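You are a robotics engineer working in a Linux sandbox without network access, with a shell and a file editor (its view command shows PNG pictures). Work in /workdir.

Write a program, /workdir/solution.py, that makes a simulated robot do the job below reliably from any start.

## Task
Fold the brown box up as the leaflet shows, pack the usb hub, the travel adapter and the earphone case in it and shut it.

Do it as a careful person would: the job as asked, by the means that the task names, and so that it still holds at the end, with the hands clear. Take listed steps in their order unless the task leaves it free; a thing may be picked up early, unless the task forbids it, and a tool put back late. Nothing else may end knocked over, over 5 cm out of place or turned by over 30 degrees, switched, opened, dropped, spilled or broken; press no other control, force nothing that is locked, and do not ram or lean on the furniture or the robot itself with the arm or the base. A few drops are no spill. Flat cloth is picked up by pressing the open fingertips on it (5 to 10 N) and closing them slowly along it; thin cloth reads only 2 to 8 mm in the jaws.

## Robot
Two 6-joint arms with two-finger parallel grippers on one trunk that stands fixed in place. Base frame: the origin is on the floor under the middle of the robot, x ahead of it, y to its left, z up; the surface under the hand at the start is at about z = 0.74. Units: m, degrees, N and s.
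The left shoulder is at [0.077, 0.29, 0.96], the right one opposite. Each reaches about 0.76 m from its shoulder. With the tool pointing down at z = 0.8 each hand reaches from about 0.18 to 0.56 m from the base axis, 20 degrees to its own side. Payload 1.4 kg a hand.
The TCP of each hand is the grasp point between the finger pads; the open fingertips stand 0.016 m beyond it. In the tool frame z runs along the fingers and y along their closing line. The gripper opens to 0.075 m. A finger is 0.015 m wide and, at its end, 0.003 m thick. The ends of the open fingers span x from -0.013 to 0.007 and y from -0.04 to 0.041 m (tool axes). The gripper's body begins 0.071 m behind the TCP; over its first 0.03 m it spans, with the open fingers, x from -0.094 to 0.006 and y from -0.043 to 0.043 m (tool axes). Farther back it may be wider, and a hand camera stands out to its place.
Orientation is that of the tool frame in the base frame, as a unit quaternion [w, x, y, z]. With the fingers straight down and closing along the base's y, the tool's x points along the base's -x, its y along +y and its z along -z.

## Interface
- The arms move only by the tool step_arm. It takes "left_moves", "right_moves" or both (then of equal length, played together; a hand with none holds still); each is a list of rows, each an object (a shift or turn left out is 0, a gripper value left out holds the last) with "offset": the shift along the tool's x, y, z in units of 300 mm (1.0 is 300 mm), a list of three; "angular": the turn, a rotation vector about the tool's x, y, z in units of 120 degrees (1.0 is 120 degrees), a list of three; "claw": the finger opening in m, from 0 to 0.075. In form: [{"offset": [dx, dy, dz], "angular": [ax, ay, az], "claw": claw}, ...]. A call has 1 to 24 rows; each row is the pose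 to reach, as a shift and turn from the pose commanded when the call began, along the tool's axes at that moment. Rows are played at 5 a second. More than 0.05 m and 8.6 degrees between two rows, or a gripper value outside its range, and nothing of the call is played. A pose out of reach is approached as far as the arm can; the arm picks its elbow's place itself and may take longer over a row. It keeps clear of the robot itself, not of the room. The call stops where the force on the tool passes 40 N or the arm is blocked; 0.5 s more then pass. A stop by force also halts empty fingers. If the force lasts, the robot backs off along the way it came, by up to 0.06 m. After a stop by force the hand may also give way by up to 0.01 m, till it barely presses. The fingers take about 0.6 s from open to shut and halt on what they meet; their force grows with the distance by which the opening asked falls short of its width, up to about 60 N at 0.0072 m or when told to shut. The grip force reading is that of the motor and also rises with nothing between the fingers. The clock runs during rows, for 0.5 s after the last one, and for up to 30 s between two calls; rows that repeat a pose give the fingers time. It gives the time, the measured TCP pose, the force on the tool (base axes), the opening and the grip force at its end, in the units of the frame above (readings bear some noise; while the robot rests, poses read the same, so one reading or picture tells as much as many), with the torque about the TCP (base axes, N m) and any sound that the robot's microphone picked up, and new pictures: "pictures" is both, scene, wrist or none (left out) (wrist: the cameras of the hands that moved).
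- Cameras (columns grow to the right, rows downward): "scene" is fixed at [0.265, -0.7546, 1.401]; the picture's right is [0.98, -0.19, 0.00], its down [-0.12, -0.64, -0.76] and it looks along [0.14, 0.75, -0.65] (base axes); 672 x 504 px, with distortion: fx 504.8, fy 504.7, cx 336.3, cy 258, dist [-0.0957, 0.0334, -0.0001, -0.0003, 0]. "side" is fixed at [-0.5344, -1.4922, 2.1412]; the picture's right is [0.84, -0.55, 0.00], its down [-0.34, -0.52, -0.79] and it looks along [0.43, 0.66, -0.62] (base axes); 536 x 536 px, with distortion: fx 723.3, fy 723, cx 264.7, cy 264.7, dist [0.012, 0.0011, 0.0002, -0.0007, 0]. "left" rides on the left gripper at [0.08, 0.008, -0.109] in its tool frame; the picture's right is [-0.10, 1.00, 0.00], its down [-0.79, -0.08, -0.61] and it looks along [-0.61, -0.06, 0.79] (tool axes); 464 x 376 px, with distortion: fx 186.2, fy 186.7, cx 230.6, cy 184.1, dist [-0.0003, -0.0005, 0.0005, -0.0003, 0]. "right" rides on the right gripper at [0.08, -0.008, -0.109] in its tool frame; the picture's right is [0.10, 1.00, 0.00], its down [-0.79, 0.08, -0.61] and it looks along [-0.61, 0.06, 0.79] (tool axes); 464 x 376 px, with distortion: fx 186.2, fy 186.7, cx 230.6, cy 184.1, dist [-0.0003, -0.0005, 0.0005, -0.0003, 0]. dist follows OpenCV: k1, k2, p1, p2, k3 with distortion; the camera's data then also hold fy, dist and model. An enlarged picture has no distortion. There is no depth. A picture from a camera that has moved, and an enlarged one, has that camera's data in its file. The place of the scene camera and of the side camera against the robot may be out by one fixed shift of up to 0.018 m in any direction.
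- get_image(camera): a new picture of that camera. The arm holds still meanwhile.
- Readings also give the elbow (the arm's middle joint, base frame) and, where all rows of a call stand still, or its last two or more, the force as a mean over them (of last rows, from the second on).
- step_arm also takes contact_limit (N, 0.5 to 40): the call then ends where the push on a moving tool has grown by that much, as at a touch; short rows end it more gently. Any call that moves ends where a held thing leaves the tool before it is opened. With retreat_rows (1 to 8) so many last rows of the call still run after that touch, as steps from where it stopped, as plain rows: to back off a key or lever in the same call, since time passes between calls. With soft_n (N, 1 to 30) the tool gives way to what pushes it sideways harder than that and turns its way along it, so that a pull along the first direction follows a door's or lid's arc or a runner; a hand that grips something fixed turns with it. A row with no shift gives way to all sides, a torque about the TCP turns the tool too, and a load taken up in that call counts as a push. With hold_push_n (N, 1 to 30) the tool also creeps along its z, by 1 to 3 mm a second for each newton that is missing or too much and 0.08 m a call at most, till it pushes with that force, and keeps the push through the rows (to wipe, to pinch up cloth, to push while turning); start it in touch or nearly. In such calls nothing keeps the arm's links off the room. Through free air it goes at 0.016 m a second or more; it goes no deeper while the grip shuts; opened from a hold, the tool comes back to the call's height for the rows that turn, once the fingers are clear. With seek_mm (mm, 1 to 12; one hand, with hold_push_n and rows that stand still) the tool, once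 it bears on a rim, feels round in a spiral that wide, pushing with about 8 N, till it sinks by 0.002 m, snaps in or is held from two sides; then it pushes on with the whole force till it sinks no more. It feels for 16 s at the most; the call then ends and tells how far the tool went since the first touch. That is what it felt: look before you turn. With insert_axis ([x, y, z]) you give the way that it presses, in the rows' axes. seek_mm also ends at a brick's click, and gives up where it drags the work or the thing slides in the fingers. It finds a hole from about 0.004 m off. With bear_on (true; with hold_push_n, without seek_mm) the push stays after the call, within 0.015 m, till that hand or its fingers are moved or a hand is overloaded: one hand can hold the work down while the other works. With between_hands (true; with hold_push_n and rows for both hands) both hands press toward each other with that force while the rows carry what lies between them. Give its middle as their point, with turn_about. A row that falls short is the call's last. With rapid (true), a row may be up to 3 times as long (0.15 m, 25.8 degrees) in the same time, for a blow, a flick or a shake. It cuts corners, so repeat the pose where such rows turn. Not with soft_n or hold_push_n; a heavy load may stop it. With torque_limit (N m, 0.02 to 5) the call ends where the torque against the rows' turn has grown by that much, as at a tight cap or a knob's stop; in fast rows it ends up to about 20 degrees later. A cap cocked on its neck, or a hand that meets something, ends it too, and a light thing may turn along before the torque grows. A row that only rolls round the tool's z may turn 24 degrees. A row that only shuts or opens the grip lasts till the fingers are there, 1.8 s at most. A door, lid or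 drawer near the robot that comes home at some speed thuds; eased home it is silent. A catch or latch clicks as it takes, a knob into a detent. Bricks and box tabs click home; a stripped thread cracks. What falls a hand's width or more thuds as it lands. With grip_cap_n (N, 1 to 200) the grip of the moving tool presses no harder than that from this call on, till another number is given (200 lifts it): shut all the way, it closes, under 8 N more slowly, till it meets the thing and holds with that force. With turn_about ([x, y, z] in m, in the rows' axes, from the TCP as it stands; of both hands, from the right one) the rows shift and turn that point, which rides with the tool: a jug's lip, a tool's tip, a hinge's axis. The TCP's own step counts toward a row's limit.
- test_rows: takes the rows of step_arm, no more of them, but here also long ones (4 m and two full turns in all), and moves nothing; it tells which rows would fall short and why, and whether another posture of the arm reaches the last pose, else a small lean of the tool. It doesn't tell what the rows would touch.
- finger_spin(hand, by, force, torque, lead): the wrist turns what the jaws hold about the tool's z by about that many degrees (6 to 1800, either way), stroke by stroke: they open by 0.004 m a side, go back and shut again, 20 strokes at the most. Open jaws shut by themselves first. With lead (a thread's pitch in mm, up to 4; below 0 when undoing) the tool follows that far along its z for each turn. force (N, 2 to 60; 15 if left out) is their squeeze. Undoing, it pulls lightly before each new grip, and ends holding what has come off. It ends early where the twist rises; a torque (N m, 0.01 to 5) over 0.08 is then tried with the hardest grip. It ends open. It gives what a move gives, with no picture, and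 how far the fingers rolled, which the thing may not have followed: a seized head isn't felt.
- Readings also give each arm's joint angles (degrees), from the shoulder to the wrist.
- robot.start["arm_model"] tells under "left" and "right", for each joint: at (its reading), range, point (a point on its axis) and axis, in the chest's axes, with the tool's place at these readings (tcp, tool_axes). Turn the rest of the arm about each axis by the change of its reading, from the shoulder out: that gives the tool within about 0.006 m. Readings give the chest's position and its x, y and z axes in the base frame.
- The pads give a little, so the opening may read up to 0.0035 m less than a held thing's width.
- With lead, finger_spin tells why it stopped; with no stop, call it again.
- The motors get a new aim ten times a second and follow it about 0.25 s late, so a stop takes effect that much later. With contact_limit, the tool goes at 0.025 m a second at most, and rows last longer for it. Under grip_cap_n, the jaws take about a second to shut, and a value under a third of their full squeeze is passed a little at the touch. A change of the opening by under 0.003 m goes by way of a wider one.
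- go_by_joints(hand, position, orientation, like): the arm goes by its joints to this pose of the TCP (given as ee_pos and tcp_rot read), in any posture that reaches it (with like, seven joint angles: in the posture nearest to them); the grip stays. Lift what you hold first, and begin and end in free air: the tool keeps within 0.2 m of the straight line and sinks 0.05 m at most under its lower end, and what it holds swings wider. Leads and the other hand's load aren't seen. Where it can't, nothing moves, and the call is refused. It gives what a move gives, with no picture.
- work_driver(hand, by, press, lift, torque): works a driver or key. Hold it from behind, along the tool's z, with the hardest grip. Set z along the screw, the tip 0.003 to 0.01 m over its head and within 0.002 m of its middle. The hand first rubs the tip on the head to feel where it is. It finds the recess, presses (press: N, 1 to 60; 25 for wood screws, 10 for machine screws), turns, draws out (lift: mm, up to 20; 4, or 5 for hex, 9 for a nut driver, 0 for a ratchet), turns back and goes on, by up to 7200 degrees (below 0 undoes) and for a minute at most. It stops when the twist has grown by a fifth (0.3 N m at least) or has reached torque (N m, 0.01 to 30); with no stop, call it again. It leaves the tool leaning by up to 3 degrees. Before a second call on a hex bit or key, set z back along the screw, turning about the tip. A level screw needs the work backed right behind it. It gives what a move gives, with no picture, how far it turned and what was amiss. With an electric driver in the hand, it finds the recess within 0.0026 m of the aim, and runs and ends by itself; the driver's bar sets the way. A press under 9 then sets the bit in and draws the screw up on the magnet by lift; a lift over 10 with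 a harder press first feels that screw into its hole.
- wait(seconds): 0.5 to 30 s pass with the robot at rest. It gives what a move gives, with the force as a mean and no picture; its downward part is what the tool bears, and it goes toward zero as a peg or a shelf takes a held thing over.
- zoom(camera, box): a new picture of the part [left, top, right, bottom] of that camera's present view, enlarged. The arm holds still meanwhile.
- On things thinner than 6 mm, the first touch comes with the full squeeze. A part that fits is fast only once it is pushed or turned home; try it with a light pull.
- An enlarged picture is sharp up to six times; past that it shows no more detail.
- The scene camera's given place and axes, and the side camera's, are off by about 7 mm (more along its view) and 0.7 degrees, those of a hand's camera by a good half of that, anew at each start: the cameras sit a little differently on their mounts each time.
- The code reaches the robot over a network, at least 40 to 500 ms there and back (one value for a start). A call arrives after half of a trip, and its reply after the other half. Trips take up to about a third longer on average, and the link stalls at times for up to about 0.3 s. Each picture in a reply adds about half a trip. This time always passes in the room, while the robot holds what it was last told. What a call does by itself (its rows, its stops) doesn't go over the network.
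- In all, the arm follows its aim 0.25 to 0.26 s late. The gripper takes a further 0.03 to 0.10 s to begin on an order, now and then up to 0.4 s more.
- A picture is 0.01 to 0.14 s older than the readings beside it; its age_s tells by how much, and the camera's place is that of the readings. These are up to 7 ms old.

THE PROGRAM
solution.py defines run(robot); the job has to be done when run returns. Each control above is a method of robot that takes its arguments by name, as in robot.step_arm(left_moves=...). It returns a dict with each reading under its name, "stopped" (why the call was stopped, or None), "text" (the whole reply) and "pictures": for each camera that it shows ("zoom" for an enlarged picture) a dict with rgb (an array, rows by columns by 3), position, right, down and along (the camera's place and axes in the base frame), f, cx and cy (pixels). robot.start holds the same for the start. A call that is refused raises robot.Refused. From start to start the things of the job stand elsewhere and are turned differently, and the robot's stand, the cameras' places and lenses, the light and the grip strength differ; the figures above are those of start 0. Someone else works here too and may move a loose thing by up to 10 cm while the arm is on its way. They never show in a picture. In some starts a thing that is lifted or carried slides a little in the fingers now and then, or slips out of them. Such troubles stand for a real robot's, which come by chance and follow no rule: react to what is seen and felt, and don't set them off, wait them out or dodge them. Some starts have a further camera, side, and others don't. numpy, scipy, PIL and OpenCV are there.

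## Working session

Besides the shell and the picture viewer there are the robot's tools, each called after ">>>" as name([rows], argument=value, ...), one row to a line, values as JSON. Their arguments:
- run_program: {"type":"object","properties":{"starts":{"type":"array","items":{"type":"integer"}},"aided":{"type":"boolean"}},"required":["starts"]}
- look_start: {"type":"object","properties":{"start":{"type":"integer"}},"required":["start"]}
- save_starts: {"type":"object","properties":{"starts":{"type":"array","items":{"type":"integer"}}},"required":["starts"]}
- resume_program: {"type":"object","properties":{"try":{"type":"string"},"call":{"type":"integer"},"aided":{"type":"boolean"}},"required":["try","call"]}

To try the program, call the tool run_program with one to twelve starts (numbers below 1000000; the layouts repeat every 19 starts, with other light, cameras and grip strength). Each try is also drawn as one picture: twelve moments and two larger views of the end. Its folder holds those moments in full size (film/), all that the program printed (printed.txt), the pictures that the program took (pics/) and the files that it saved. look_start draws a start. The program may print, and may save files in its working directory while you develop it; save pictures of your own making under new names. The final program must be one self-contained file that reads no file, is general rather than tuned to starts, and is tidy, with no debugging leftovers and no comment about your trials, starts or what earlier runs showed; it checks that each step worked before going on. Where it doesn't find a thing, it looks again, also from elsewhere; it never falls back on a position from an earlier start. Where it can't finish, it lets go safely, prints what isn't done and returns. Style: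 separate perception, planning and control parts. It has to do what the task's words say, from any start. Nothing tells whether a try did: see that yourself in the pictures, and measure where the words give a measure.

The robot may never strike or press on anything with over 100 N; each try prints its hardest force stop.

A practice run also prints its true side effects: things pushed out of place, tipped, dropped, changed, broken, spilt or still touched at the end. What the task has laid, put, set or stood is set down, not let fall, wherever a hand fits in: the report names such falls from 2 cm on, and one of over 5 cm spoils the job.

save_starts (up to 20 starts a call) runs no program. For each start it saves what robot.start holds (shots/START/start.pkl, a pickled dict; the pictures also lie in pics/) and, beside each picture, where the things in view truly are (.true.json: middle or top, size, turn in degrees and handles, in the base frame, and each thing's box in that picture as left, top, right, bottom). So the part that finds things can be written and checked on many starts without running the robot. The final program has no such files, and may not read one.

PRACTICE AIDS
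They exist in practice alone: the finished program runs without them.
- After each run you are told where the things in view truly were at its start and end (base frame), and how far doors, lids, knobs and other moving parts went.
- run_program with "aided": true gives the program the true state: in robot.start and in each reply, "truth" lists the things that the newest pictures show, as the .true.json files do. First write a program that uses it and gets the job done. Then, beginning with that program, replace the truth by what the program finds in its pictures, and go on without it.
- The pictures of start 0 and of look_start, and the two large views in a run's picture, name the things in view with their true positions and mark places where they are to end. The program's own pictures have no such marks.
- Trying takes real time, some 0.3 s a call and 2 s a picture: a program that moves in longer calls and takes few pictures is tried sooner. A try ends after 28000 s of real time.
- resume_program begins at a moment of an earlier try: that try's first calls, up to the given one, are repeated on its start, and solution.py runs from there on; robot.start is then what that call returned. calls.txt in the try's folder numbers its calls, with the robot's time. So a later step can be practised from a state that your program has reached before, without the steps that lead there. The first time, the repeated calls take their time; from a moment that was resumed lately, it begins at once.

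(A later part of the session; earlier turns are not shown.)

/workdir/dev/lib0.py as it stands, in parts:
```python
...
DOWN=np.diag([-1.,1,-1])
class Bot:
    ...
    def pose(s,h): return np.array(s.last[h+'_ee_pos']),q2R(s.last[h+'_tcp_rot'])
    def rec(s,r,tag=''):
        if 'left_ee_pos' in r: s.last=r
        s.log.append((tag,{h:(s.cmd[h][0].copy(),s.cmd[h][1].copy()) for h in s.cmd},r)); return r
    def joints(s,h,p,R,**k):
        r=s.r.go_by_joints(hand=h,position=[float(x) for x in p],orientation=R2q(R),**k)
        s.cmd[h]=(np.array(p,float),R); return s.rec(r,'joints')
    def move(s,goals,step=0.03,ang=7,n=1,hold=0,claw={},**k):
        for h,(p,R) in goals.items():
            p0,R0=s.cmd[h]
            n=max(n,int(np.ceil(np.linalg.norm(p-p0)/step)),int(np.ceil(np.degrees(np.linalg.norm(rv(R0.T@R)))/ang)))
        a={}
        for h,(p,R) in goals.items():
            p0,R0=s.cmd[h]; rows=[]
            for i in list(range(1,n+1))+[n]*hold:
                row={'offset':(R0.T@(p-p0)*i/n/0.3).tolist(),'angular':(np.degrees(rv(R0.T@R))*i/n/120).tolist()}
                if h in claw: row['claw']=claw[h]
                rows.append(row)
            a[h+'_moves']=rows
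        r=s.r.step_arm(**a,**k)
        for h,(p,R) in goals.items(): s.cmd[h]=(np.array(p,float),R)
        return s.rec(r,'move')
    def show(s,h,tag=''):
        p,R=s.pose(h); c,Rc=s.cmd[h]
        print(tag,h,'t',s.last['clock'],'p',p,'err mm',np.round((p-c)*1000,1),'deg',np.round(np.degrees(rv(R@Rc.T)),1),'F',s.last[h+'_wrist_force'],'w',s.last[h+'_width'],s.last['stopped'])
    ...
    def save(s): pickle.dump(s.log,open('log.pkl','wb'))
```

>>> run_program(starts=[1], aided=true)

```text
start 1: the program ran to its end; ended at 40 s after 40 calls; force stops 2, the hardest at 47 N; side effects: none; picture: runs/004_start1/film.png
truly, at the start (base frame, m): brown box middle [0.357, -0.096, 0.741], turned -175.0 degrees; usb hub middle [0.551, 0.055, 0.749], turned 100.0 degrees; brown box inside top [0.357, -0.098, 0.743], turned -175.0 degrees; travel adapter middle [0.583, 0.181, 0.754], turned -69.0 degrees; earphone case middle [0.557, -0.272, 0.752], turned 179.0 degrees; brown box back wall middle [0.366, -0.208, 0.741], turned to -0.0 degrees (shut 90.0, open 0.0); brown box left back ear middle [0.473, -0.199, 0.741], turned to 0.0 degrees (shut 90.0, open 0.0); brown box right back ear middle [0.259, -0.216, 0.741], turned to 0.0 degrees (shut 90.0, open 0.0); brown box lid middle [0.375, -0.314, 0.741], turned to 0.0 degrees (shut 90.0, open 0.0); brown box left side middle [0.464, -0.087, 0.741], turned to -0.0 degrees (shut 90.0, open 0.0); brown box right side middle [0.25, -0.105, 0.741], turned to -0.0 degrees (shut 90.0, open 0.0); brown box left lid wing middle [0.471, -0.31, 0.741], turned to 0.0 degrees (shut 90.0, open 0.0); brown box right lid wing middle [0.278, -0.326, 0.741], turned to 0.0 degrees (shut 90.0, open 0.0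); door lever middle [0.089, 0.514, 1.021], turned to -0.0 degrees (shut 0.0, open 40.0); brown box front wall middle [0.348, 0.016, 0.741], turned to -0.0 degrees (shut 90.0, open 0.0); brown box lid flap middle [0.383, -0.417, 0.741], turned to 0.0 degrees (shut 90.0, open 0.0)
truly, at the end (base frame, m): brown box middle [0.357, -0.096, 0.741], turned -175.0 degrees; usb hub middle [0.551, 0.055, 0.749], turned 100.0 degrees; brown box inside top [0.357, -0.098, 0.743], turned -175.0 degrees; travel adapter middle [0.583, 0.181, 0.754], turned -69.0 degrees; earphone case middle [0.557, -0.272, 0.752], turned 179.0 degrees; brown box lid flap middle [0.383, -0.417, 0.741], turned to 0.0 degrees (shut 90.0, open 0.0); lattice grid middle [0.412, -0.545, 0.749], turned 0.0 degrees; brown box right lid wing middle [0.278, -0.326, 0.741], turned to 0.0 degrees (shut 90.0, open 0.0); brown box lid middle [0.375, -0.314, 0.741], turned to 0.0 degrees (shut 90.0, open 0.0); door lever middle [0.089, 0.514, 1.021], turned to -0.0 degrees (shut 0.0, open 40.0); brown box left lid wing middle [0.471, -0.31, 0.741], turned to 0.0 degrees (shut 90.0, open 0.0); brown box right back ear middle [0.259, -0.216, 0.741], turned to 0.0 degrees (shut 90.0, open 0.0); brown box back wall middle [0.366, -0.208, 0.741], turned to -0.0 degrees (shut 90.0, open 0.0); brown box inner wall middle [0.343, 0.073, 0.741], turned to 0.0 degrees (shut 90.0, open 0.0); brown box left back ear middle [0.473, -0.199, 0.741], turned to 0.0 degrees (shut 90.0, open 0.0); brown box wall top middle [0.345, 0.045, 0.741], turned to -0.0 degrees (shut 90.0, open 0.0)
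truly, parts that move: brown box back wall turns from 90 (shut) to 0 (open) degrees: -0 at the start, -0 to -0 on the way, -0 at the end; brown box left back ear turns from 90 (shut) to 0 (open) degrees: 0 at the start, 0 to 0 on the way, 0 at the end; brown box right back ear turns from 90 (shut) to 0 (open) degrees: 0 at the start, 0 to 0 on the way, 0 at the end; brown box lid turns from 90 (shut) to 0 (open) degrees: 0 at the start, 0 to 0 on the way, 0 at the end; brown box left side turns from 90 (shut) to 0 (open) degrees: -0 at the start, -0 to -0 on the way, -0 at the end; brown box right side turns from 90 (shut) to 0 (open) degrees: -0 at the start, -0 to -0 on the way, -0 at the end; brown box left lid wing turns from 90 (shut) to 0 (open) degrees: 0 at the start, 0 to 0 on the way, 0 at the end; brown box right lid wing turns from 90 (shut) to 0 (open) degrees: 0 at the start, 0 to 0 on the way, 0 at the end
e': [0.583, 0.181, 0.754], 'size': [0.052, 0.04, 0.028], 'yaw': -69.0, 'tilt': 0, 'foot_top_z': [0.74, 0.768]}, {'name': 'earphone case', 'centre': [0.557, -0.272, 0.752], 'size': [0.062, 0.044, 0.024], 'yaw': 179.0, 'tilt': 0, 'foot_top_z': [0.74, 0.764]}, {'name': 'brown box lid flap', 'centre': [0.383, -0.417, 0.741], 'handles': [[0.384, -0.43, 0.741]], 'moves': 'turns', 'axis': [-1.0, -0.08, 0.0], 'pivot': [0.381, -0.396, 0.741], 'now': 0.0, 'shut_open': [90.0, 0.0]}, {'name': 'lattice grid', 'centre': [0.412, -0.545, 0.749], 'size': [0.255, 0.161, 0.018], 'yaw': 0.0, 'tilt': 0, 'foot_top_z': [0.74, 0.758]}, {'name': 'brown box right lid wing', 'centre': [0.278, -0.326, 0.741], 'handles': [[0.264, -0.339, 0.741]], 'moves': 'turns', 'axis': [-0.08, 1.0, 0.0], 'pivot': [0.298, -0.321, 0.741], 'now': 0.0, 'shut_open': [90.0, 0.0]}, {'name': 'brown box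 lid', 'centre': [0.375, -0.314, 0.741], 'moves': 'turns', 'axis': [-1.0, -0.08, 0.0], 'pivot': [0.368, -0.233, 0.741], 'now': 0.0, 'shut_open': [90.0, 0.0]}, {'name': 'door lever', 'centre': [0.089, 0.514, 1.021], 'handles': [[0.058, 0.436, 1.022]], 'moves': 'turns', 'axis': [0.0, -1.0, 0.0], 'pivot': [0.128, 0.494, 1.02], 'now': -0.0, 'shut_open': [0.0, 40.0]}, {'name': 'brown box left lid wing', 'centre': [0.471, -0.31, 0.741], 'handles': [[0.487, -0.32, 0.741]], 'moves': 'turns', 'axis': [0.08, -1.0, 0.0], 'pivot': [0.451, -0.308, 0.741], 'now': 0.0, 'shut_open': [90.0, 0.0]}, {'name': 'brown box right back ear', 'centre': [0.259, -0.216, 0.741], 'handles': [[0.265, -0.237, 0.741]], 'moves': 'turns', 'axis': [-1.0, -0.08, 0.0], 'pivot': [0.256, -0.188, 0.741], 'now': 0.0, 'shut_open': [90.0, 0.0]}, {'name': 'brown box back wall', 'centre': [0.366, -0.208, 0.741], 'moves': 'turns', 'axis': [-1.0, -0.08, 0.0], 'pivot': [0.364, -0.182, 0.741], 'now': -0.0, 'shut_open': [90.0, 0.0]}, {'name': 'brown box inner wall', 'centre': [0.343, 0.073, 0.741], 'handles': [[0.342, 0.09, 0.741]], 'moves': 'turns', 'axis': [1.0, 0.08, 0.0], 'pivot': [0.345, 0.048, 0.741], 'now': 0.0, 'shut_open': [90.0, 0.0]}, {'name': 'brown box left back ear', 'centre': [0.473, -0.199, 0.741], 'handles': [[0.464, -0.221, 0.741]], 'moves': 'turns', 'axis': [-1.0, -0.08, 0.0], 'pivot': [0.471, -0.17, 0.741], 'now': 0.0, 'shut_open': [90.0, 0.0]}, {'name': 'brown box wall top', 'centre': [0.345, 0.045, 0.741], 'moves': 'turns', 'axis': [1.0, 0.08, 0.0], 'pivot': [0.346, 0.041, 0.741], 'now': -0.0, 'shut_open': [90.0, 0.0]}], 'pictures': {}}
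```

```bash
cd /workdir; cut -c1-400 runs/004_start1/printed.txt
```

```text
/workdir/runs/004_start1 True ['Refused', '_answer', '_n', 'start']
 left t 2.9 p [0.3385 0.4884 0.9487] err mm [38.5 38.4 -1.3] deg [ 5.9 -7.  -8.6] F [11.2, 14.6, 4.1] w 0.075 None
 right t 2.9 p [ 0.2964 -0.4956  0.9493] err mm [-3.6  4.4 -0.7] deg [-0.1  0.  -1.4] F [-2.0, 1.3, -2.1] w 0.075 None
clock: 2.9
left_ee_pos: [0.3385, 0.4884, 0.9487]
left_tcp_rot: [0.061, 0.075, 0.994, 0.051]
left_wrist_force: [11.2, 14.6, 4.1]
left_torque: [-1.52, 1.52, -1.18]
left_width: 0.075
left_gripper_force: 0.0
left_joint angles: [-29.0, 13.3, 0.0, 96.4, 61.3, 91.1, -37.6]
left_elbow: [0.131, 0.3389, 1.217]
right_ee_pos: [0.2964, -0.4956, 0.9493]
right_tcp_rot: [0.0, 0.012, 1.0, -0.001]
right_wrist_force: [-2.0, 1.3, -2.1]
right_torque: [0.03, 0.0, -0.02]
right_width: 0.075
right_gripper_force: 0.1
right_joint angles: [-35.0, 15.7, 0.0, 93.7, 70.6, 90.1, -33.6]
right_elbow: [0.135, -0.352, 1.2142]
left joints allow a turn about the tool's z of: [90.0, -150.0]
right joints allow a turn about the tool's z of: [160.0, -80.0]
chest position: [0.0002, 0.0003, 0.9601]
chest axes: [[1.0, 0.0, -0.0003], [0.0, 1.0, -0.0003], [0.0003, 0.0003, 1.0]]
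dict_keys(['stopped', 'text', 'clock', 'left_ee_pos', 'left_tcp_rot', 'left_wrist_force', 'left_torque', 'left_width', 'left_gripper_force', 'left_joint angles', 'left_elbow', 'right_ee_pos', 'right_tcp_rot', 'right_wrist_force', 'right_torque', 'right_width', 'right_gripper_force', 'right_joint angles', 'right_elbow', "left joints allow a turn about the tool's z of", "right joints allow a turn ab
 left t 6.3 p [0.3613 0.4721 0.9444] err mm [ 11.3 372.1  44.4] deg [  8.2  -7.5 -13.9] F [11.4, -4.4, 4.0] w 0.075 stopped (left hand): the force on the tool passed its limit at 47 N (the readings are from after the stop); the commanded pose is now the measured one
clock: 6.3
left_ee_pos: [0.3613, 0.4721, 0.9444]
left_tcp_rot: [0.065, 0.121, 0.988, 0.071]
left_wrist_force: [11.4, -4.4, 4.0]
left_torque: [0.58, 1.76, 0.38]
left_width: 0.075
left_gripper_force: 0.1
left_joint angles: [-23.8, 14.3, 0.0, 96.5, 58.7, 93.2, -37.9]
left_elbow: [0.138, 0.3339, 1.2159]
right_ee_pos: [0.2971, -0.4966, 0.9499]
right_tcp_rot: [0.001, 0.005, 1.0, -0.002]
right_wrist_force: [-1.0, -0.2, 0.3]
right_torque: [-0.01, 0.02, 0.05]
right_width: 0.075
right_gripper_force: 0.1
right_joint angles: [-35.0, 15.7, 0.0, 93.5, 70.6, 90.1, -34.4]
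right_elbow: [0.135, -0.352, 1.2142]
chest position: [0.0002, -0.0002, 0.9601]
chest axes: [[1.0, -0.0001, -0.0003], [0.0001, 1.0, 0.0002], [0.0003, -0.0002, 1.0]]
stops so far: 1, the hardest at 47 N
stopped (left hand): the force on the tool passed its limit at 47 N (the readings are from after the stop); the commanded pose is now the measured one
 left t 7.8 p [0.3268 0.3833 0.9288] err mm [-23.2 383.3  28.8] deg [  5.6  -5.6 -14.1] F [1.0, 0.0, 0.2] w 0.075 None
 left t 9.0 p [0.3209 0.3837 0.8892] err mm [-29.1 383.7  39.2] deg [  5.6  -4.7 -13. ] F [-0.3, 0.8, 1.2] w 0.075 None
 left t 10.2 p [0.3274 0.3888 0.8402] err mm [-22.6 388.8  40.2] deg [  5.6  -4.6 -12.4] F [0.0, -0.6, 0.4] w 0.075 None
 left t 11.3 p [0.3287 0.3873 0.8757] err mm [-21.3 387.3  25.7] deg [  6.1  -6.  -12.5] F [-0.1, -0.1, -0.3] w 0.075 None
 left t 12.6 p [0.3745 0.3758 0.8865] err mm [-25.5 375.8  36.5] deg [  6.2  -7.  -13.5] F [-2.0, 0.6, -0.2] w 0.075 None
 left t 13.8 p [0.321  0.383  0.8796] err mm [-29.  383.   29.6] deg [  5.6  -3.2 -12.1] F [1.2, -1.3, -0.2] w 0.075 None
 left t 14.9 p [0.3341 0.4346 0.8908] err mm [-15.9 384.6  40.8] deg [  7.7  -5.9 -11.4] F [-1.4, -0.1, 0.0] w 0.075 None
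 left t 16.1 p [0.3229 0.3886 0.8786] err mm [-27.1 388.6  28.6] deg [  5.9  -3.6 -14.1] F [1.6, 0.4, 0.2] w 0.075 None
dict_keys(['stopped', 'text', 'clock', 'left_ee_pos', 'left_tcp_rot', 'left_wrist_force', 'left_torque', 'left_width', 'left_gripper_force', 'left_joint angles', 'left_elbow', 'right_ee_pos', 'right_tcp_rot', 'right_wrist_force', 'right_torque', 'right_width', 'right_gripper_force', 'right_joint angles', 'right_elbow', "left joints allow a turn about the tool's z of", 'chest position', 'chest axes
 left t 17.1 p [0.3229 0.3878 0.8794] err mm [-27.1 387.8  27.4] deg [  5.9  -3.8 -13.5] F [2.7, 1.3, -0.2] w 0.075 None
 left t 18.0 p [0.3232 0.3879 0.8805] err mm [-26.8 387.9  26.5] deg [  5.9  -3.9 -13.3] F [1.6, 0.8, 0.6] w 0.075 None
 left t 18.9 p [0.3233 0.3879 0.8809] err mm [-26.7 387.9  24.9] deg [  6.   -4.  -13.3] F [1.3, 0.2, -0.6] w 0.075 None
 left t 19.8 p [0.3235 0.3879 0.8815] err mm [-26.5 387.9  23.5] deg [  6.   -4.1 -13.4] F [0.9, 0.4, -0.8] w 0.075 None
 left t 20.7 p [0.3231 0.3878 0.8832] err mm [-26.9 387.8  23.2] deg [  6.   -4.4 -13.3] F [0.6, 1.1, -0.8] w 0.075 None
 left t 21.6 p [0.322  0.3874 0.8843] err mm [-28.  387.4  22.3] deg [  6.   -4.1 -13.3] F [0.6, 0.4, -0.4] w 0.075 None
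 left t 22.5 p [0.3217 0.3873 0.8844] err mm [-30.3 387.3  22.4] deg [  6.   -4.  -13.3] F [-0.1, 0.4, -1.5] w 0.075 None
 left t 23.4 p [0.3237 0.3874 0.8865] err mm [-30.3 387.4  24.5] deg [  6.   -4.4 -13.2] F [-0.1, 1.0, -0.4] w 0.075 None
 left t 24.3 p [0.327  0.3869 0.8887] err mm [-29.  386.9  26.7] deg [  6.2  -4.7 -13.1] F [-1.9, 0.7, 0.3] w 0.075 None
 left t 25.2 p [0.3283 0.3865 0.8895] err mm [-29.7 386.5  27.5] deg [  6.2  -5.1 -13. ] F [-1.9, 0.1, -0.6] w 0.075 None
 left t 26.1 p [0.3316 0.3857 0.892 ] err mm [-28.4 385.7  30. ] deg [  6.3  -5.5 -13.1] F [-0.9, 0.5, -1.0] w 0.075 None
 left t 27.0 p [0.3332 0.386  0.8934] err mm [-28.8 386.   31.4] deg [  6.4  -5.6 -13. ] F [-2.3, -0.2, -0.9] w 0.075 None
 left t 27.9 p [0.3334 0.3862 0.8935] err mm [-28.6 384.2  31.5] deg [  6.4  -5.7 -13. ] F [-2.2, -0.3, -0.9] w 0.075 None
 left t 28.8 p [0.3343 0.3865 0.8942] err mm [-27.7 382.5  32.2] deg [  6.4  -5.9 -13. ] F [-3.0, -0.8, -1.3] w 0.075 None
 left t 29.7 p [0.3357 0.3881 0.8955] err mm [-26.3 382.1  33.5] deg [  6.7  -6.1 -12.8] F [-1.8, -0.2, -0.5] w 0.075 None
 left t 30.6 p [0.3367 0.3886 0.8962] err mm [-25.3 380.6  34.2] deg [  6.7  -6.2 -12.8] F [-3.4, -1.0, -0.5] w 0.075 None
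 left t 31.4 p [0.3364 0.3903 0.8959] err mm [-25.6 380.3  33.9] deg [  6.6  -6.1 -12.4] F [-1.4, -1.0, -0.2] w 0.075 None
 left t 32.3 p [0.3375 0.392  0.8974] err mm [-24.5 380.   35.4] deg [  6.7  -6.2 -12.3] F [-2.0, -0.2, -0.2] w 0.075 None
 left t 34.6 p [0.3278 0.4573 0.8719] err mm [-32.2 257.3  71.9] deg [-6.8  8.3 12.9] F [2.6, -0.7, 0.5] w 0.0 stopped in row 7 (left hand): the force on the tool passed its limit at 45 N (the readings are from after the stop); the commanded pose is now the measured one
 left t 38.3 p [0.3326 0.4599 0.8187] err mm [-27.4 259.9  88.7] deg [-4.6  4.2 11. ] F [0.9, -0.1, 1.4] w 0.0 None
clock: 38.3
left_ee_pos: [0.3326, 0.4599, 0.8187]
left_tcp_rot: [-0.037, -0.096, 0.994, -0.04]
left_wrist_force: [0.9, -0.1, 1.4]
left_torque: [-0.06, 0.04, 0.02]
left_width: 0.0
left_gripper_force: 0.0
left_joint angles: [-29.2, 33.0, 0.0, 101.0, 51.7, 87.6, -18.2]
left_elbow: [0.203, 0.3799, 1.1811]
right_ee_pos: [0.2973, -0.4965, 0.95]
right_tcp_rot: [0.001, 0.005, 1.0, -0.002]
right_wrist_force: [-0.5, 0.5, 0.5]
right_torque: [0.0, 0.03, 0.02]
right_width: 0.075
right_gripper_force: 0.2
right_joint angles: [-35.0, 15.7, 0.0, 93.5, 70.6, 90.1, -34.4]
right_elbow: [0.135, -0.352, 1.2142]
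left joints allow a turn about the tool's z of: [100.0, -140.0]
the left forearm leant on something, up to 6 N
chest position: [-0.0001, -0.0001, 0.9601]
chest axes: [[1.0, 0.0, 0.0], [0.0, 1.0, 0.0002], [0.0, -0.0002, 1.0]]
stops so far: 2, the hardest at 47 N
 left t 39.2 p [0.3334 0.4604 0.8184] err mm [-26.6 260.4  88.4] deg [-4.4  4.1 11. ] F [0.2, 0.2, 1.4] w 0.0 None
 left t 40.1 p [0.3317 0.4595 0.8266] err mm [-28.3 259.5  96.6] deg [-4.9  5.3 11.3] F [-0.7, -0.6, -0.4] w 0.0 None
{'stopped': None, 'text': 'left hand would fall short: row 1, 2 (row 1: joint 4 at its end (1 is at the shoulder); short by 0.153 m and 0.0 degrees; no clear posture reaches the last pose from here)', 'left hand would fall short': 'row 1, 2 (row 1: joint 4 at its end (1 is at the shoulder); short by 0.153 m and 0.0 degrees; no clear posture reaches the last pose from here)', 'truth': [{'name': 'br
```

View /workdir/runs/004_start1/film.png

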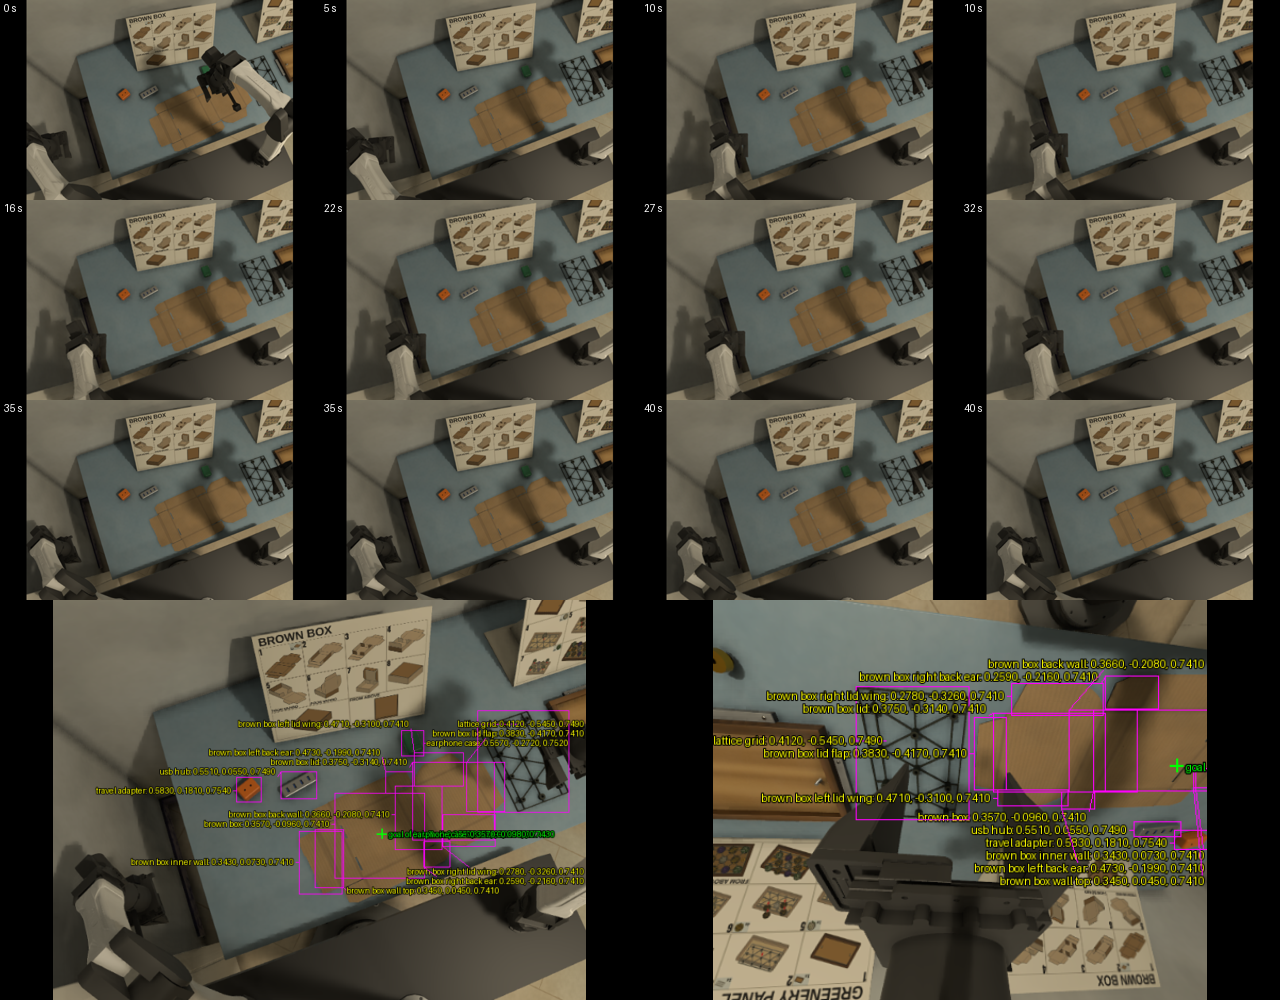

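```bash
cd /workdir; python3 -c "
from PIL import Image
import pickle
s=pickle.load(open('shots/1/start.pkl','rb'))
W=Image.new('RGB',(536+464+672,536))
W.paste(Image.fromarray(s['pictures']['side']['rgb']),(0,0));W.paste(Image.fromarray(s['pictures']['left']['rgb']),(536,0))
W.paste(Image.open('runs/004_start1/film/'+sorted(__import__('os').listdir('runs/004_start1/film'))[1]),(1000,0))
W.save('pics/a.png')
print(s['text'])
import json,glob
for i in range(19):
    s=pickle.load(open(f'shots/{i}/start.pkl','rb')); print(i,s['left_tcp_rot'],s['left_wrist_force'],s['right_tcp_rot'],s['right_wrist_force'])
"
```

```text
clock: 0.0
left_ee_pos: [0.351, 0.4975, 0.9519]
left_tcp_rot: [0.011, -0.004, 1.0, 0.014]
left_wrist_force: [-0.8, 0.4, -0.4]
left_torque: [-0.01, 0.0, 0.01]
left_width: 0.075
left_gripper_force: 0.0
left_joint angles: [-30.3, 24.3, 0.0, 81.2, 72.6, 90.7, -29.9]
left_elbow: [0.1709, 0.3651, 1.2009]
right_ee_pos: [0.3737, -0.1905, 0.95]
right_tcp_rot: [0.004, -0.003, 1.0, 0.008]
right_wrist_force: [-0.3, 0.5, 0.2]
right_torque: [0.01, -0.02, 0.0]
right_width: 0.075
right_gripper_force: 0.1
right_joint angles: [16.8, 22.1, 0.0, 84.8, 72.3, 89.2, 16.4]
right_elbow: [0.1739, -0.2659, 1.2051]
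chest position: [-0.0001, 0.0, 0.9601]
chest axes: [[1.0, -0.0004, 0.0], [0.0004, 1.0, 0.0], [0.0, 0.0, 1.0]]
0 [0.004, 0.007, 1.0, -0.008] [0.3, 0.3, -0.2] [0.002, -0.005, 1.0, 0.013] [-0.1, -0.1, 0.4]
1 [0.011, -0.004, 1.0, 0.014] [-0.8, 0.4, -0.4] [0.004, -0.003, 1.0, 0.008] [-0.3, 0.5, 0.2]
2 [0.003, 0.008, 1.0, -0.013] [-0.8, -0.1, 0.3] [0.003, -0.01, 1.0, 0.007] [-1.0, -0.3, -0.3]
3 [0.004, 0.004, 1.0, 0.004] [-0.1, 0.2, -0.7] [-0.002, -0.009, 1.0, 0.01] [-0.9, 0.0, 0.0]
4 [-0.004, 0.01, 1.0, -0.008] [-0.3, -0.2, 0.6] [-0.002, -0.004, 1.0, 0.008] [-0.2, 0.0, -0.1]
5 [-0.001, 0.009, 1.0, -0.01] [-0.2, -0.5, 0.5] [0.004, -0.006, 1.0, 0.012] [0.2, 0.1, 0.8]
6 [0.005, 0.004, 1.0, -0.003] [-0.8, -0.4, -0.2] [0.002, -0.008, 1.0, 0.01] [0.6, -0.1, -0.1]
7 [0.01, 0.008, 1.0, 0.003] [0.0, -0.4, 0.5] [0.003, -0.003, 1.0, 0.013] [-1.1, -0.8, 0.3]
8 [0.01, 0.003, 1.0, 0.002] [-0.1, 0.2, -0.4] [0.012, -0.009, 1.0, -0.003] [-0.8, 0.2, -1.1]
9 [0.011, 0.003, 1.0, 0.002] [0.3, -0.2, -0.5] [0.004, -0.006, 1.0, 0.01] [-0.6, -0.7, 0.5]
10 [0.002, 0.005, 1.0, -0.008] [0.2, 0.6, -0.6] [0.001, -0.008, 1.0, 0.013] [-0.1, 0.4, -0.3]
11 [0.004, 0.006, 1.0, -0.004] [0.6, -0.3, 0.1] [0.01, -0.009, 1.0, -0.002] [0.4, -0.3, -0.2]
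12 [0.009, 0.005, 1.0, 0.001] [0.4, 0.1, -0.1] [0.007, -0.008, 1.0, 0.0] [0.6, -0.3, -0.9]
13 [0.001, 0.005, 1.0, -0.012] [1.1, -0.1, 1.1] [0.0, -0.006, 1.0, 0.011] [1.0, 0.8, 0.3]
14 [0.002, 0.009, 1.0, -0.012] [-0.6, 0.2, -0.4] [-0.009, 0.009, 1.0, 0.0] [0.0, 0.8, 0.8]
15 [0.006, 0.003, 1.0, -0.002] [-0.2, -0.1, 0.4] [0.011, 0.008, 1.0, -0.006] [0.7, -0.2, -0.4]
16 [0.003, 0.008, 1.0, -0.013] [-0.9, -0.8, 0.6] [0.007, -0.004, 1.0, 0.006] [0.6, -0.6, 0.7]
17 [-0.01, 0.005, 1.0, 0.01] [-1.3, 0.0, 0.8] [0.008, -0.011, 1.0, 0.001] [-0.6, -0.1, 0.1]
18 [0.003, 0.006, 1.0, -0.009] [0.1, 0.2, 0.5] [0.008, -0.007, 1.0, 0.004] [-0.5, -0.5, -0.3]
```

View /workdir/pics/a.png

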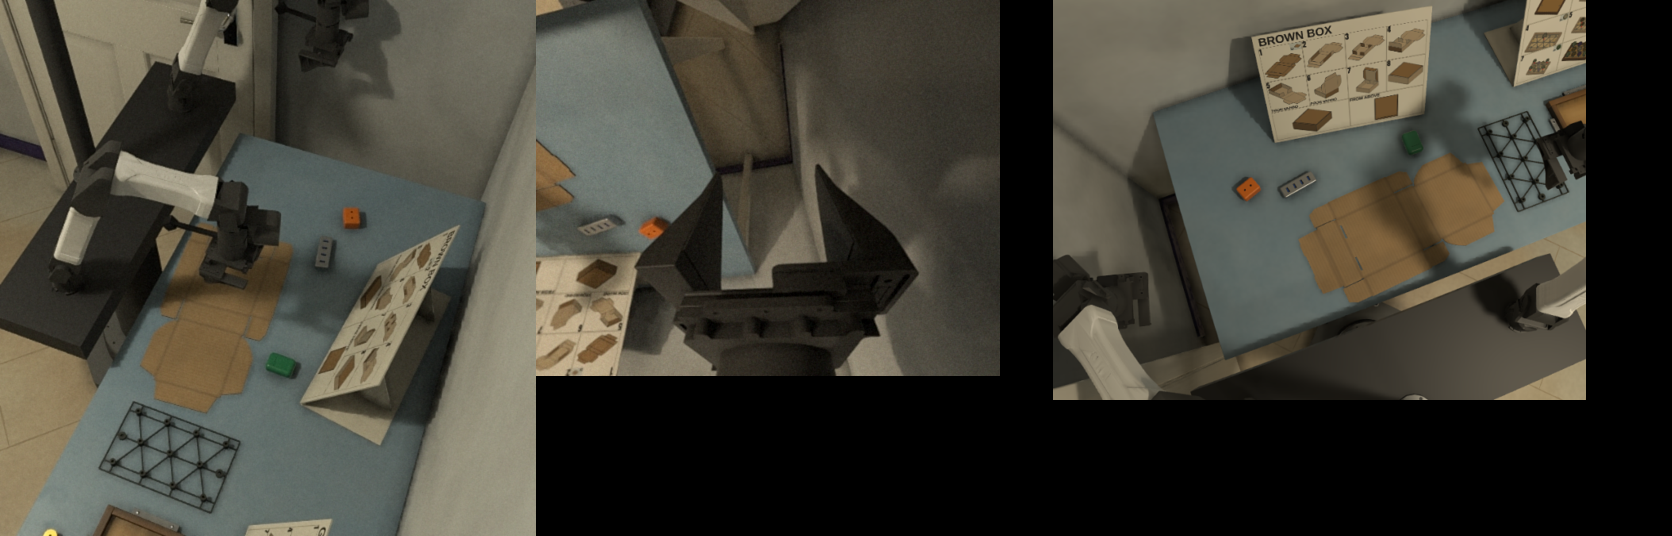

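```bash
cd /workdir/dev; python3 - <<'EOF'
s=open('lib0.py').read()
s=s.replace("""        s.cmd[h]=(np.array(p,float),R); return s.rec(r,'joints')""","""        s.cmd[h]=(np.array(p,float),R); return s.sync(r,'joints')
    def sync(s,r,tag):
        s.last=r
        if r['stopped']:
            print('STOP',r['stopped'])
            for h in s.cmd:
                if h in r['stopped'] or 'hand)' not in r['stopped']: s.cmd[h]=s.pose(h)
        return s.rec(r,tag)""")
s=s.replace("return s.rec(r,'move')","return s.sync(r,'move')")
open('lib0.py','w').write(s)
EOF
cat > e1.py <<'EOF'
def run(robot):
    b=Bot(robot)
    A=np.array
    r=b.move({'left':(A([0.36,0.3,0.95]),DOWN),'right':(A([0.3,-0.5,0.95]),DOWN)}); b.show('left'); b.show('right')
    r=b.joints('left',[0.35,0.1,0.9],DOWN); b.show('left')
    for p in ([0.35,0.0,0.9],[0.35,0.0,0.85],[0.35,0.0,0.8],[0.35,0,0.85],[0.40,0,0.85],[0.35,0,0.85],[0.35,0.05,0.85],[0.35,0.0,0.85]):
        b.move({'left':(A(p),DOWN)},pictures='wrist'); b.show('left')
    for i in range(6):
        b.move({'left':(A([0.35,0.0,0.85+0.002*(i+1)]),DOWN)}); b.show('left')
    for i in range(6):
        b.move({'left':(A([0.35+0.002*(i+1),0.0,0.862]),DOWN)}); b.show('left')
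    for i in range(6):
        b.move({'left':(A([0.362,0.002*(i+1),0.862]),DOWN)}); b.show('left')
    b.rec(robot.wait(seconds=3)); b.show('left','wait')
    b.move({'left':(A([0.36,0.15,0.80]),DOWN)},claw={'left':0},pictures='both'); b.show('left')
    r=b.move({'left':(A([0.36,0.15,0.73]),DOWN)},contact_limit=5,step=0.01); b.show('left'); print(r['text'])
    r=b.rec(robot.step_arm(left_moves=[{}])); b.show('left')
    p=b.cmd['left'][0]
    for i in range(8):
        b.move({'left':(p-[0,0,0.002*i],DOWN)}); b.show('left')
    b.move({'left':(A([0.36,0.15,0.80]),DOWN)}); b.show('left')
    b.save()
EOF
cat lib0.py e1.py > ../solution.py
```

```text
(no output)
```

>>> run_program(starts=[1], aided=true)

```text
start 1: the program ran to its end; ended at 49 s after 41 calls; force stops 0; side effects: none; picture: runs/005_start1/film.png
truly, at the start (base frame, m): brown box middle [0.357, -0.096, 0.741], turned -175.0 degrees; usb hub middle [0.551, 0.055, 0.749], turned 100.0 degrees; brown box inside top [0.357, -0.098, 0.743], turned -175.0 degrees; travel adapter middle [0.583, 0.181, 0.754], turned -69.0 degrees; earphone case middle [0.557, -0.272, 0.752], turned 179.0 degrees; brown box back wall middle [0.366, -0.208, 0.741], turned to -0.0 degrees (shut 90.0, open 0.0); brown box left back ear middle [0.473, -0.199, 0.741], turned to 0.0 degrees (shut 90.0, open 0.0); brown box right back ear middle [0.259, -0.216, 0.741], turned to 0.0 degrees (shut 90.0, open 0.0); brown box lid middle [0.375, -0.314, 0.741], turned to 0.0 degrees (shut 90.0, open 0.0); brown box left side middle [0.464, -0.087, 0.741], turned to -0.0 degrees (shut 90.0, open 0.0); brown box right side middle [0.25, -0.105, 0.741], turned to -0.0 degrees (shut 90.0, open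 0.0); brown box left lid wing middle [0.471, -0.31, 0.741], turned to 0.0 degrees (shut 90.0, open 0.0); brown box right lid wing middle [0.278, -0.326, 0.741], turned to 0.0 degrees (shut 90.0, open 0.0); door lever middle [0.089, 0.514, 1.021], turned to -0.0 degrees (shut 0.0, open 40.0); brown box front wall middle [0.348, 0.016, 0.741], turned to -0.0 degrees (shut 90.0, open 0.0); brown box lid flap middle [0.383, -0.417, 0.741], turned to 0.0 degrees (shut 90.0, open 0.0)
truly, at the end (base frame, m): brown box middle [0.357, -0.096, 0.741], turned -175.0 degrees; usb hub middle [0.551, 0.055, 0.749], turned 100.0 degrees; brown box inside top [0.357, -0.098, 0.743], turned -175.0 degrees; travel adapter middle [0.583, 0.181, 0.754], turned -69.0 degrees; earphone case middle [0.557, -0.272, 0.752], turned 179.0 degrees; brown box inner wall middle [0.343, 0.073, 0.741], turned to 0.0 degrees (shut 90.0, open 0.0); brown box wall top middle [0.345, 0.045, 0.741], turned to -0.0 degrees (shut 90.0, open 0.0); brown box front wall middle [0.348, 0.016, 0.741], turned to -0.0 degrees (shut 90.0, open 0.0); brown box left front ear middle [0.454, 0.025, 0.741], turned to -0.0 degrees (shut 90.0, open 0.0); brown box right front ear middle [0.241, 0.008, 0.741], turned to -0.0 degrees (shut 90.0, open 0.0); brown box lid flap middle [0.383, -0.417, 0.741], turned to 0.0 degrees (shut 90.0, open 0.0); lattice grid middle [0.412, -0.545, 0.749], turned 0.0 degrees; brown box left side middle [0.464, -0.087, 0.741], turned to -0.0 degrees (shut 90.0, open 0.0); brown box right lid wing middle [0.278, -0.326, 0.741], turned to 0.0 degrees (shut 90.0, open 0.0); brown box lid middle [0.375, -0.314, 0.741], turned to 0.0 degrees (shut 90.0, open 0.0); brown box right side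 middle [0.25, -0.105, 0.741], turned to -0.0 degrees (shut 90.0, open 0.0)
truly, parts that move: brown box back wall turns from 90 (shut) to 0 (open) degrees: -0 at the start, -0 to -0 on the way, -0 at the end; brown box left back ear turns from 90 (shut) to 0 (open) degrees: 0 at the start, 0 to 0 on the way, 0 at the end; brown box right back ear turns from 90 (shut) to 0 (open) degrees: 0 at the start, 0 to 0 on the way, 0 at the end; brown box lid turns from 90 (shut) to 0 (open) degrees: 0 at the start, 0 to 0 on the way, 0 at the end; brown box left side turns from 90 (shut) to 0 (open) degrees: -0 at the start, -0 to -0 on the way, -0 at the end; brown box right side turns from 90 (shut) to 0 (open) degrees: -0 at the start, -0 to -0 on the way, -0 at the end; brown box left lid wing turns from 90 (shut) to 0 (open) degrees: 0 at the start, 0 to 0 on the way, 0 at the end; brown box right lid wing turns from 90 (shut) to 0 (open) degrees: 0 at the start, 0 to 0 on the way, 0 at the end
3.  1.4] F [2.1, -0.8, -1.0] w 0.0 None
STOP stopped in row 8 (left hand): the force on the tool changed by as much as was asked; the commanded pose now lies on the row's line, as far along as the tool got
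 left t 39.6 p [0.3643 0.147  0.7563] err mm [0. 0. 0.] deg [0. 0. 0.] F [1.0, -1.3, 1.6] w 0.0 stopped in row 8 (left hand): the force on the tool changed by as much as was asked; the commanded pose now lies on the row's line, as far along as the tool got
clock: 39.6
left_ee_pos: [0.3643, 0.147, 0.7563]
left_tcp_rot: [0.007, -0.004, 1.0, 0.0]
left_wrist_force: [1.0, -1.3, 1.6]
left_torque: [0.01, -0.03, 0.02]
left_width: 0.0
left_gripper_force: 43.5
left_joint angles: [23.8, 39.5, 0.0, 105.6, 34.2, 90.4, 24.3]
left_elbow: [0.2319, 0.2239, 1.164]
right_ee_pos: [0.2991, -0.4985, 0.9506]
right_tcp_rot: [0.003, 0.004, 1.0, -0.004]
right_wrist_force: [0.5, -0.2, -0.5]
right_torque: [0.02, 0.02, 0.01]
right_width: 0.075
right_gripper_force: 0.1
right_joint angles: [-35.0, 16.0, 0.0, 92.9, 70.6, 90.1, -34.5]
right_elbow: [0.136, -0.3532, 1.2139]
left joints allow a turn about the tool's z of: [150.0, -90.0]
chest position: [-0.0001, 0.0, 0.9601]
chest axes: [[1.0, 0.0, 0.0], [0.0, 1.0, 0.0], [0.0, 0.0, 1.0]]
stopped in row 8 (left hand): the force on the tool changed by as much as was asked; the commanded pose now lies on the row's line, as far along as the tool got
 left t 40.5 p [0.3643 0.147  0.7564] err mm [0.  0.  0.1] deg [0. 0. 0.] F [-0.6, -0.5, 1.7] w 0.0 None
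 left t 41.4 p [0.3639 0.1472 0.7563] err mm [-0.4  0.2  0. ] deg [ 0.1 -0.6  0.5] F [-1.7, 0.2, 1.5] w 0.0 None
 left t 42.3 p [0.364  0.1473 0.7563] err mm [-0.3  0.3  2. ] deg [ 0.  -0.6  0.5] F [-1.1, 0.4, 0.2] w 0.0 None
 left t 43.2 p [0.3643 0.1471 0.7561] err mm [0.  0.1 3.8] deg [ 0.  -0.7  0.5] F [-1.3, -0.1, -0.3] w 0.0 None
 left t 44.1 p [0.3644 0.1471 0.756 ] err mm [0.1 0.1 5.7] deg [ 0.  -0.7  0.5] F [-1.8, 0.2, 1.9] w 0.0 None
 left t 45.0 p [0.3645 0.1471 0.7559] err mm [0.2 0.1 7.6] deg [ 0.  -0.7  0.5] F [-1.8, -0.1, 2.4] w 0.0 None
 left t 45.9 p [0.3645 0.1471 0.7558] err mm [0.2 0.1 9.5] deg [ 0.  -0.7  0.5] F [-2.1, 0.8, 3.3] w 0.0 None
 left t 46.8 p [0.3645 0.1469 0.7556] err mm [ 0.2 -0.1 11.3] deg [ 0.  -0.7  0.5] F [-2.8, 0.7, 4.6] w 0.0 None
 left t 47.7 p [0.3645 0.1469 0.7555] err mm [ 0.2 -0.1 13.2] deg [ 0.  -0.7  0.5] F [-1.8, -0.3, 6.5] w 0.0 None
 left t 48.8 p [0.3598 0.1501 0.7883] err mm [ -0.2   0.1 -11.7] deg [0.3 0.1 0.3] F [-0.1, -0.1, 1.1] w 0.0 None
```

```bash
cd /workdir; cut -c1-300 runs/005_start1/printed.txt | grep -v "^right_\|^chest"
```

```text
 left t 2.9 p [0.3633 0.3054 0.9456] err mm [ 3.3  5.4 -4.4] deg [ 0.9  0.3 -1.1] F [1.2, 0.1, 0.5] w 0.075 None
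 right t 2.9 p [ 0.2964 -0.4956  0.9493] err mm [-3.6  4.4 -0.7] deg [-0.1  0.  -1.4] F [-2.0, 1.3, -2.1] w 0.075 None
 left t 4.1 p [0.3395 0.1052 0.9009] err mm [-10.5   5.2   0.9] deg [ 0.8  1.1 -3.2] F [-2.2, 1.4, -0.6] w 0.075 None
 left t 5.6 p [ 0.353  -0.0015  0.9034] err mm [ 3.  -1.5  3.4] deg [-1.5 -1.6 -1. ] F [-2.3, 2.1, -1.0] w 0.075 None
 left t 6.8 p [0.3468 0.0029 0.8614] err mm [-3.2  2.9 11.4] deg [ 0.2  0.3 -0.5] F [0.4, -0.5, 1.3] w 0.075 None
 left t 8.0 p [0.3475 0.0022 0.8121] err mm [-2.5  2.2 12.1] deg [ 0.1  0.2 -0.3] F [-0.2, -0.3, 0.2] w 0.075 None
 left t 9.2 p [0.3481 0.0016 0.832 ] err mm [ -1.9   1.6 -18. ] deg [ 0.7  0.9 -0.5] F [-0.2, -0.2, -1.0] w 0.075 None
 left t 10.4 p [ 0.4035 -0.0072  0.8557] err mm [ 3.5 -7.2  5.7] deg [-1.7 -2.2  1. ] F [-2.8, 3.1, -0.6] w 0.075 None
 left t 11.6 p [0.3434 0.0066 0.8397] err mm [ -6.6   6.6 -10.3] deg [ 2.2  2.5 -0.9] F [1.7, -3.6, -0.3] w 0.075 None
 left t 12.8 p [0.3452 0.0509 0.8427] err mm [-4.8  0.9 -7.3] deg [1.7 2.2 1.1] F [1.8, -1.7, 0.1] w 0.075 None
 left t 14.0 p [ 0.3533 -0.0026  0.8561] err mm [ 3.3 -2.6  6.1] deg [-1.7 -1.8 -1. ] F [-2.6, 0.9, -0.7] w 0.075 None
 left t 15.0 p [0.3491 0.     0.8557] err mm [-0.9  0.   3.7] deg [-0.8 -0.8 -0.6] F [-2.1, 2.1, -0.1] w 0.075 None
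 left t 15.9 p [ 0.3499 -0.0005  0.8578] err mm [-0.1 -0.5  3.8] deg [-0.9 -0.9 -0.6] F [-2.5, 1.5, 0.0] w 0.075 None
 left t 16.8 p [ 0.3504 -0.0007  0.8595] err mm [ 0.4 -0.7  3.5] deg [-0.9 -0.9 -0.6] F [-2.1, 1.8, -0.4] w 0.075 None
 left t 17.7 p [ 0.3501 -0.0001  0.8601] err mm [ 0.1 -0.1  2.1] deg [-0.7 -0.8 -0.6] F [-2.0, 2.0, -0.4] w 0.075 None
 left t 18.6 p [0.3488 0.0007 0.8605] err mm [-1.2  0.7  0.5] deg [-0.6 -0.5 -0.6] F [-2.1, 2.6, -0.4] w 0.075 None
 left t 19.5 p [0.3495 0.0009 0.8619] err mm [-0.5  0.9 -0.1] deg [-0.6 -0.5 -0.6] F [-1.3, 1.8, -0.7] w 0.075 None
 left t 20.4 p [ 0.3514 -0.0003  0.8647] err mm [-0.6 -0.3  2.7] deg [-0.8 -0.8 -0.5] F [-3.0, 3.0, -1.1] w 0.075 None
 left t 21.4 p [ 0.3529 -0.0009  0.8668] err mm [-1.1 -0.9  4.8] deg [-0.9 -1.  -0.3] F [-3.5, 3.1, -1.0] w 0.075 None
 left t 22.2 p [ 0.3548 -0.0019  0.8684] err mm [-1.2 -1.9  6.4] deg [-1.  -1.1 -0.5] F [-3.7, 2.6, 0.8] w 0.075 None
 left t 23.1 p [ 0.3562 -0.003   0.8683] err mm [-1.8 -3.   6.3] deg [-1.1 -1.1 -0.3] F [-3.3, 2.0, -0.2] w 0.075 None
 left t 24.0 p [ 0.3585 -0.0028  0.8682] err mm [-1.5 -2.8  6.2] deg [-1.  -1.1 -0.2] F [-2.6, 2.2, -0.7] w 0.075 None
 left t 24.9 p [ 0.3598 -0.0034  0.8679] err mm [-2.2 -3.4  5.9] deg [-1.  -1.1 -0.1] F [-2.5, 2.8, -0.4] w 0.075 None
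 left t 25.8 p [ 0.3602 -0.0031  0.868 ] err mm [-1.8 -5.1  6. ] deg [-1.  -1.1  0. ] F [-1.3, 1.2, 0.2] w 0.075 None
 left t 26.7 p [ 0.3617 -0.0018  0.8682] err mm [-0.3 -5.8  6.2] deg [-1.  -1.   0.2] F [-0.6, -0.2, 0.3] w 0.075 None
 left t 27.6 p [ 0.363  -0.0008  0.8679] err mm [ 1.  -6.8  5.9] deg [-1.  -1.1  0.3] F [0.5, -0.7, 0.2] w 0.075 None
 left t 28.5 p [0.3644 0.001  0.8679] err mm [ 2.4 -7.   5.9] deg [-1.  -1.1  0.3] F [0.9, -1.2, 0.7] w 0.075 None
 left t 29.4 p [0.3625 0.0034 0.8656] err mm [ 0.5 -6.6  3.6] deg [-0.6 -0.7  0.3] F [1.4, -1.2, 0.5] w 0.075 None
 left t 30.3 p [0.3616 0.0067 0.8635] err mm [-0.4 -5.3  1.5] deg [-0.3 -0.3  0.5] F [0.2, -0.3, 0.7] w 0.075 None
wait left t 34.0 p [0.3616 0.0071 0.8633] err mm [-0.4 -4.9  1.3] deg [-0.2 -0.3  0.5] F [1.2, -0.5, 0.5] w 0.075 None
 left t 35.9 p [0.3517 0.1525 0.792 ] err mm [-8.3  2.5 -8. ] deg [1.6 3.  1.4] F [2.1, -0.8, -1.0] w 0.0 None
STOP stopped in row 8 (left hand): the force on the tool changed by as much as was asked; the commanded pose now lies on the row's line, as far along as the tool got
 left t 39.6 p [0.3643 0.147  0.7563] err mm [0. 0. 0.] deg [0. 0. 0.] F [1.0, -1.3, 1.6] w 0.0 stopped in row 8 (left hand): the force on the tool changed by as much as was asked; the commanded pose now lies on the row's line, as far along as the tool got
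clock: 39.6
left_ee_pos: [0.3643, 0.147, 0.7563]
left_tcp_rot: [0.007, -0.004, 1.0, 0.0]
left_wrist_force: [1.0, -1.3, 1.6]
left_torque: [0.01, -0.03, 0.02]
left_width: 0.0
left_gripper_force: 43.5
left_joint angles: [23.8, 39.5, 0.0, 105.6, 34.2, 90.4, 24.3]
left_elbow: [0.2319, 0.2239, 1.164]
left joints allow a turn about the tool's z of: [150.0, -90.0]
stopped in row 8 (left hand): the force on the tool changed by as much as was asked; the commanded pose now lies on the row's line, as far along as the tool got
 left t 40.5 p [0.3643 0.147  0.7564] err mm [0.  0.  0.1] deg [0. 0. 0.] F [-0.6, -0.5, 1.7] w 0.0 None
 left t 41.4 p [0.3639 0.1472 0.7563] err mm [-0.4  0.2  0. ] deg [ 0.1 -0.6  0.5] F [-1.7, 0.2, 1.5] w 0.0 None
 left t 42.3 p [0.364  0.1473 0.7563] err mm [-0.3  0.3  2. ] deg [ 0.  -0.6  0.5] F [-1.1, 0.4, 0.2] w 0.0 None
 left t 43.2 p [0.3643 0.1471 0.7561] err mm [0.  0.1 3.8] deg [ 0.  -0.7  0.5] F [-1.3, -0.1, -0.3] w 0.0 None
 left t 44.1 p [0.3644 0.1471 0.756 ] err mm [0.1 0.1 5.7] deg [ 0.  -0.7  0.5] F [-1.8, 0.2, 1.9] w 0.0 None
 left t 45.0 p [0.3645 0.1471 0.7559] err mm [0.2 0.1 7.6] deg [ 0.  -0.7  0.5] F [-1.8, -0.1, 2.4] w 0.0 None
 left t 45.9 p [0.3645 0.1471 0.7558] err mm [0.2 0.1 9.5] deg [ 0.  -0.7  0.5] F [-2.1, 0.8, 3.3] w 0.0 None
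 left t 46.8 p [0.3645 0.1469 0.7556] err mm [ 0.2 -0.1 11.3] deg [ 0.  -0.7  0.5] F [-2.8, 0.7, 4.6] w 0.0 None
 left t 47.7 p [0.3645 0.1469 0.7555] err mm [ 0.2 -0.1 13.2] deg [ 0.  -0.7  0.5] F [-1.8, -0.3, 6.5] w 0.0 None
 left t 48.8 p [0.3598 0.1501 0.7883] err mm [ -0.2   0.1 -11.7] deg [0.3 0.1 0.3] F [-0.1, -0.1, 1.1] w 0.0 None
```

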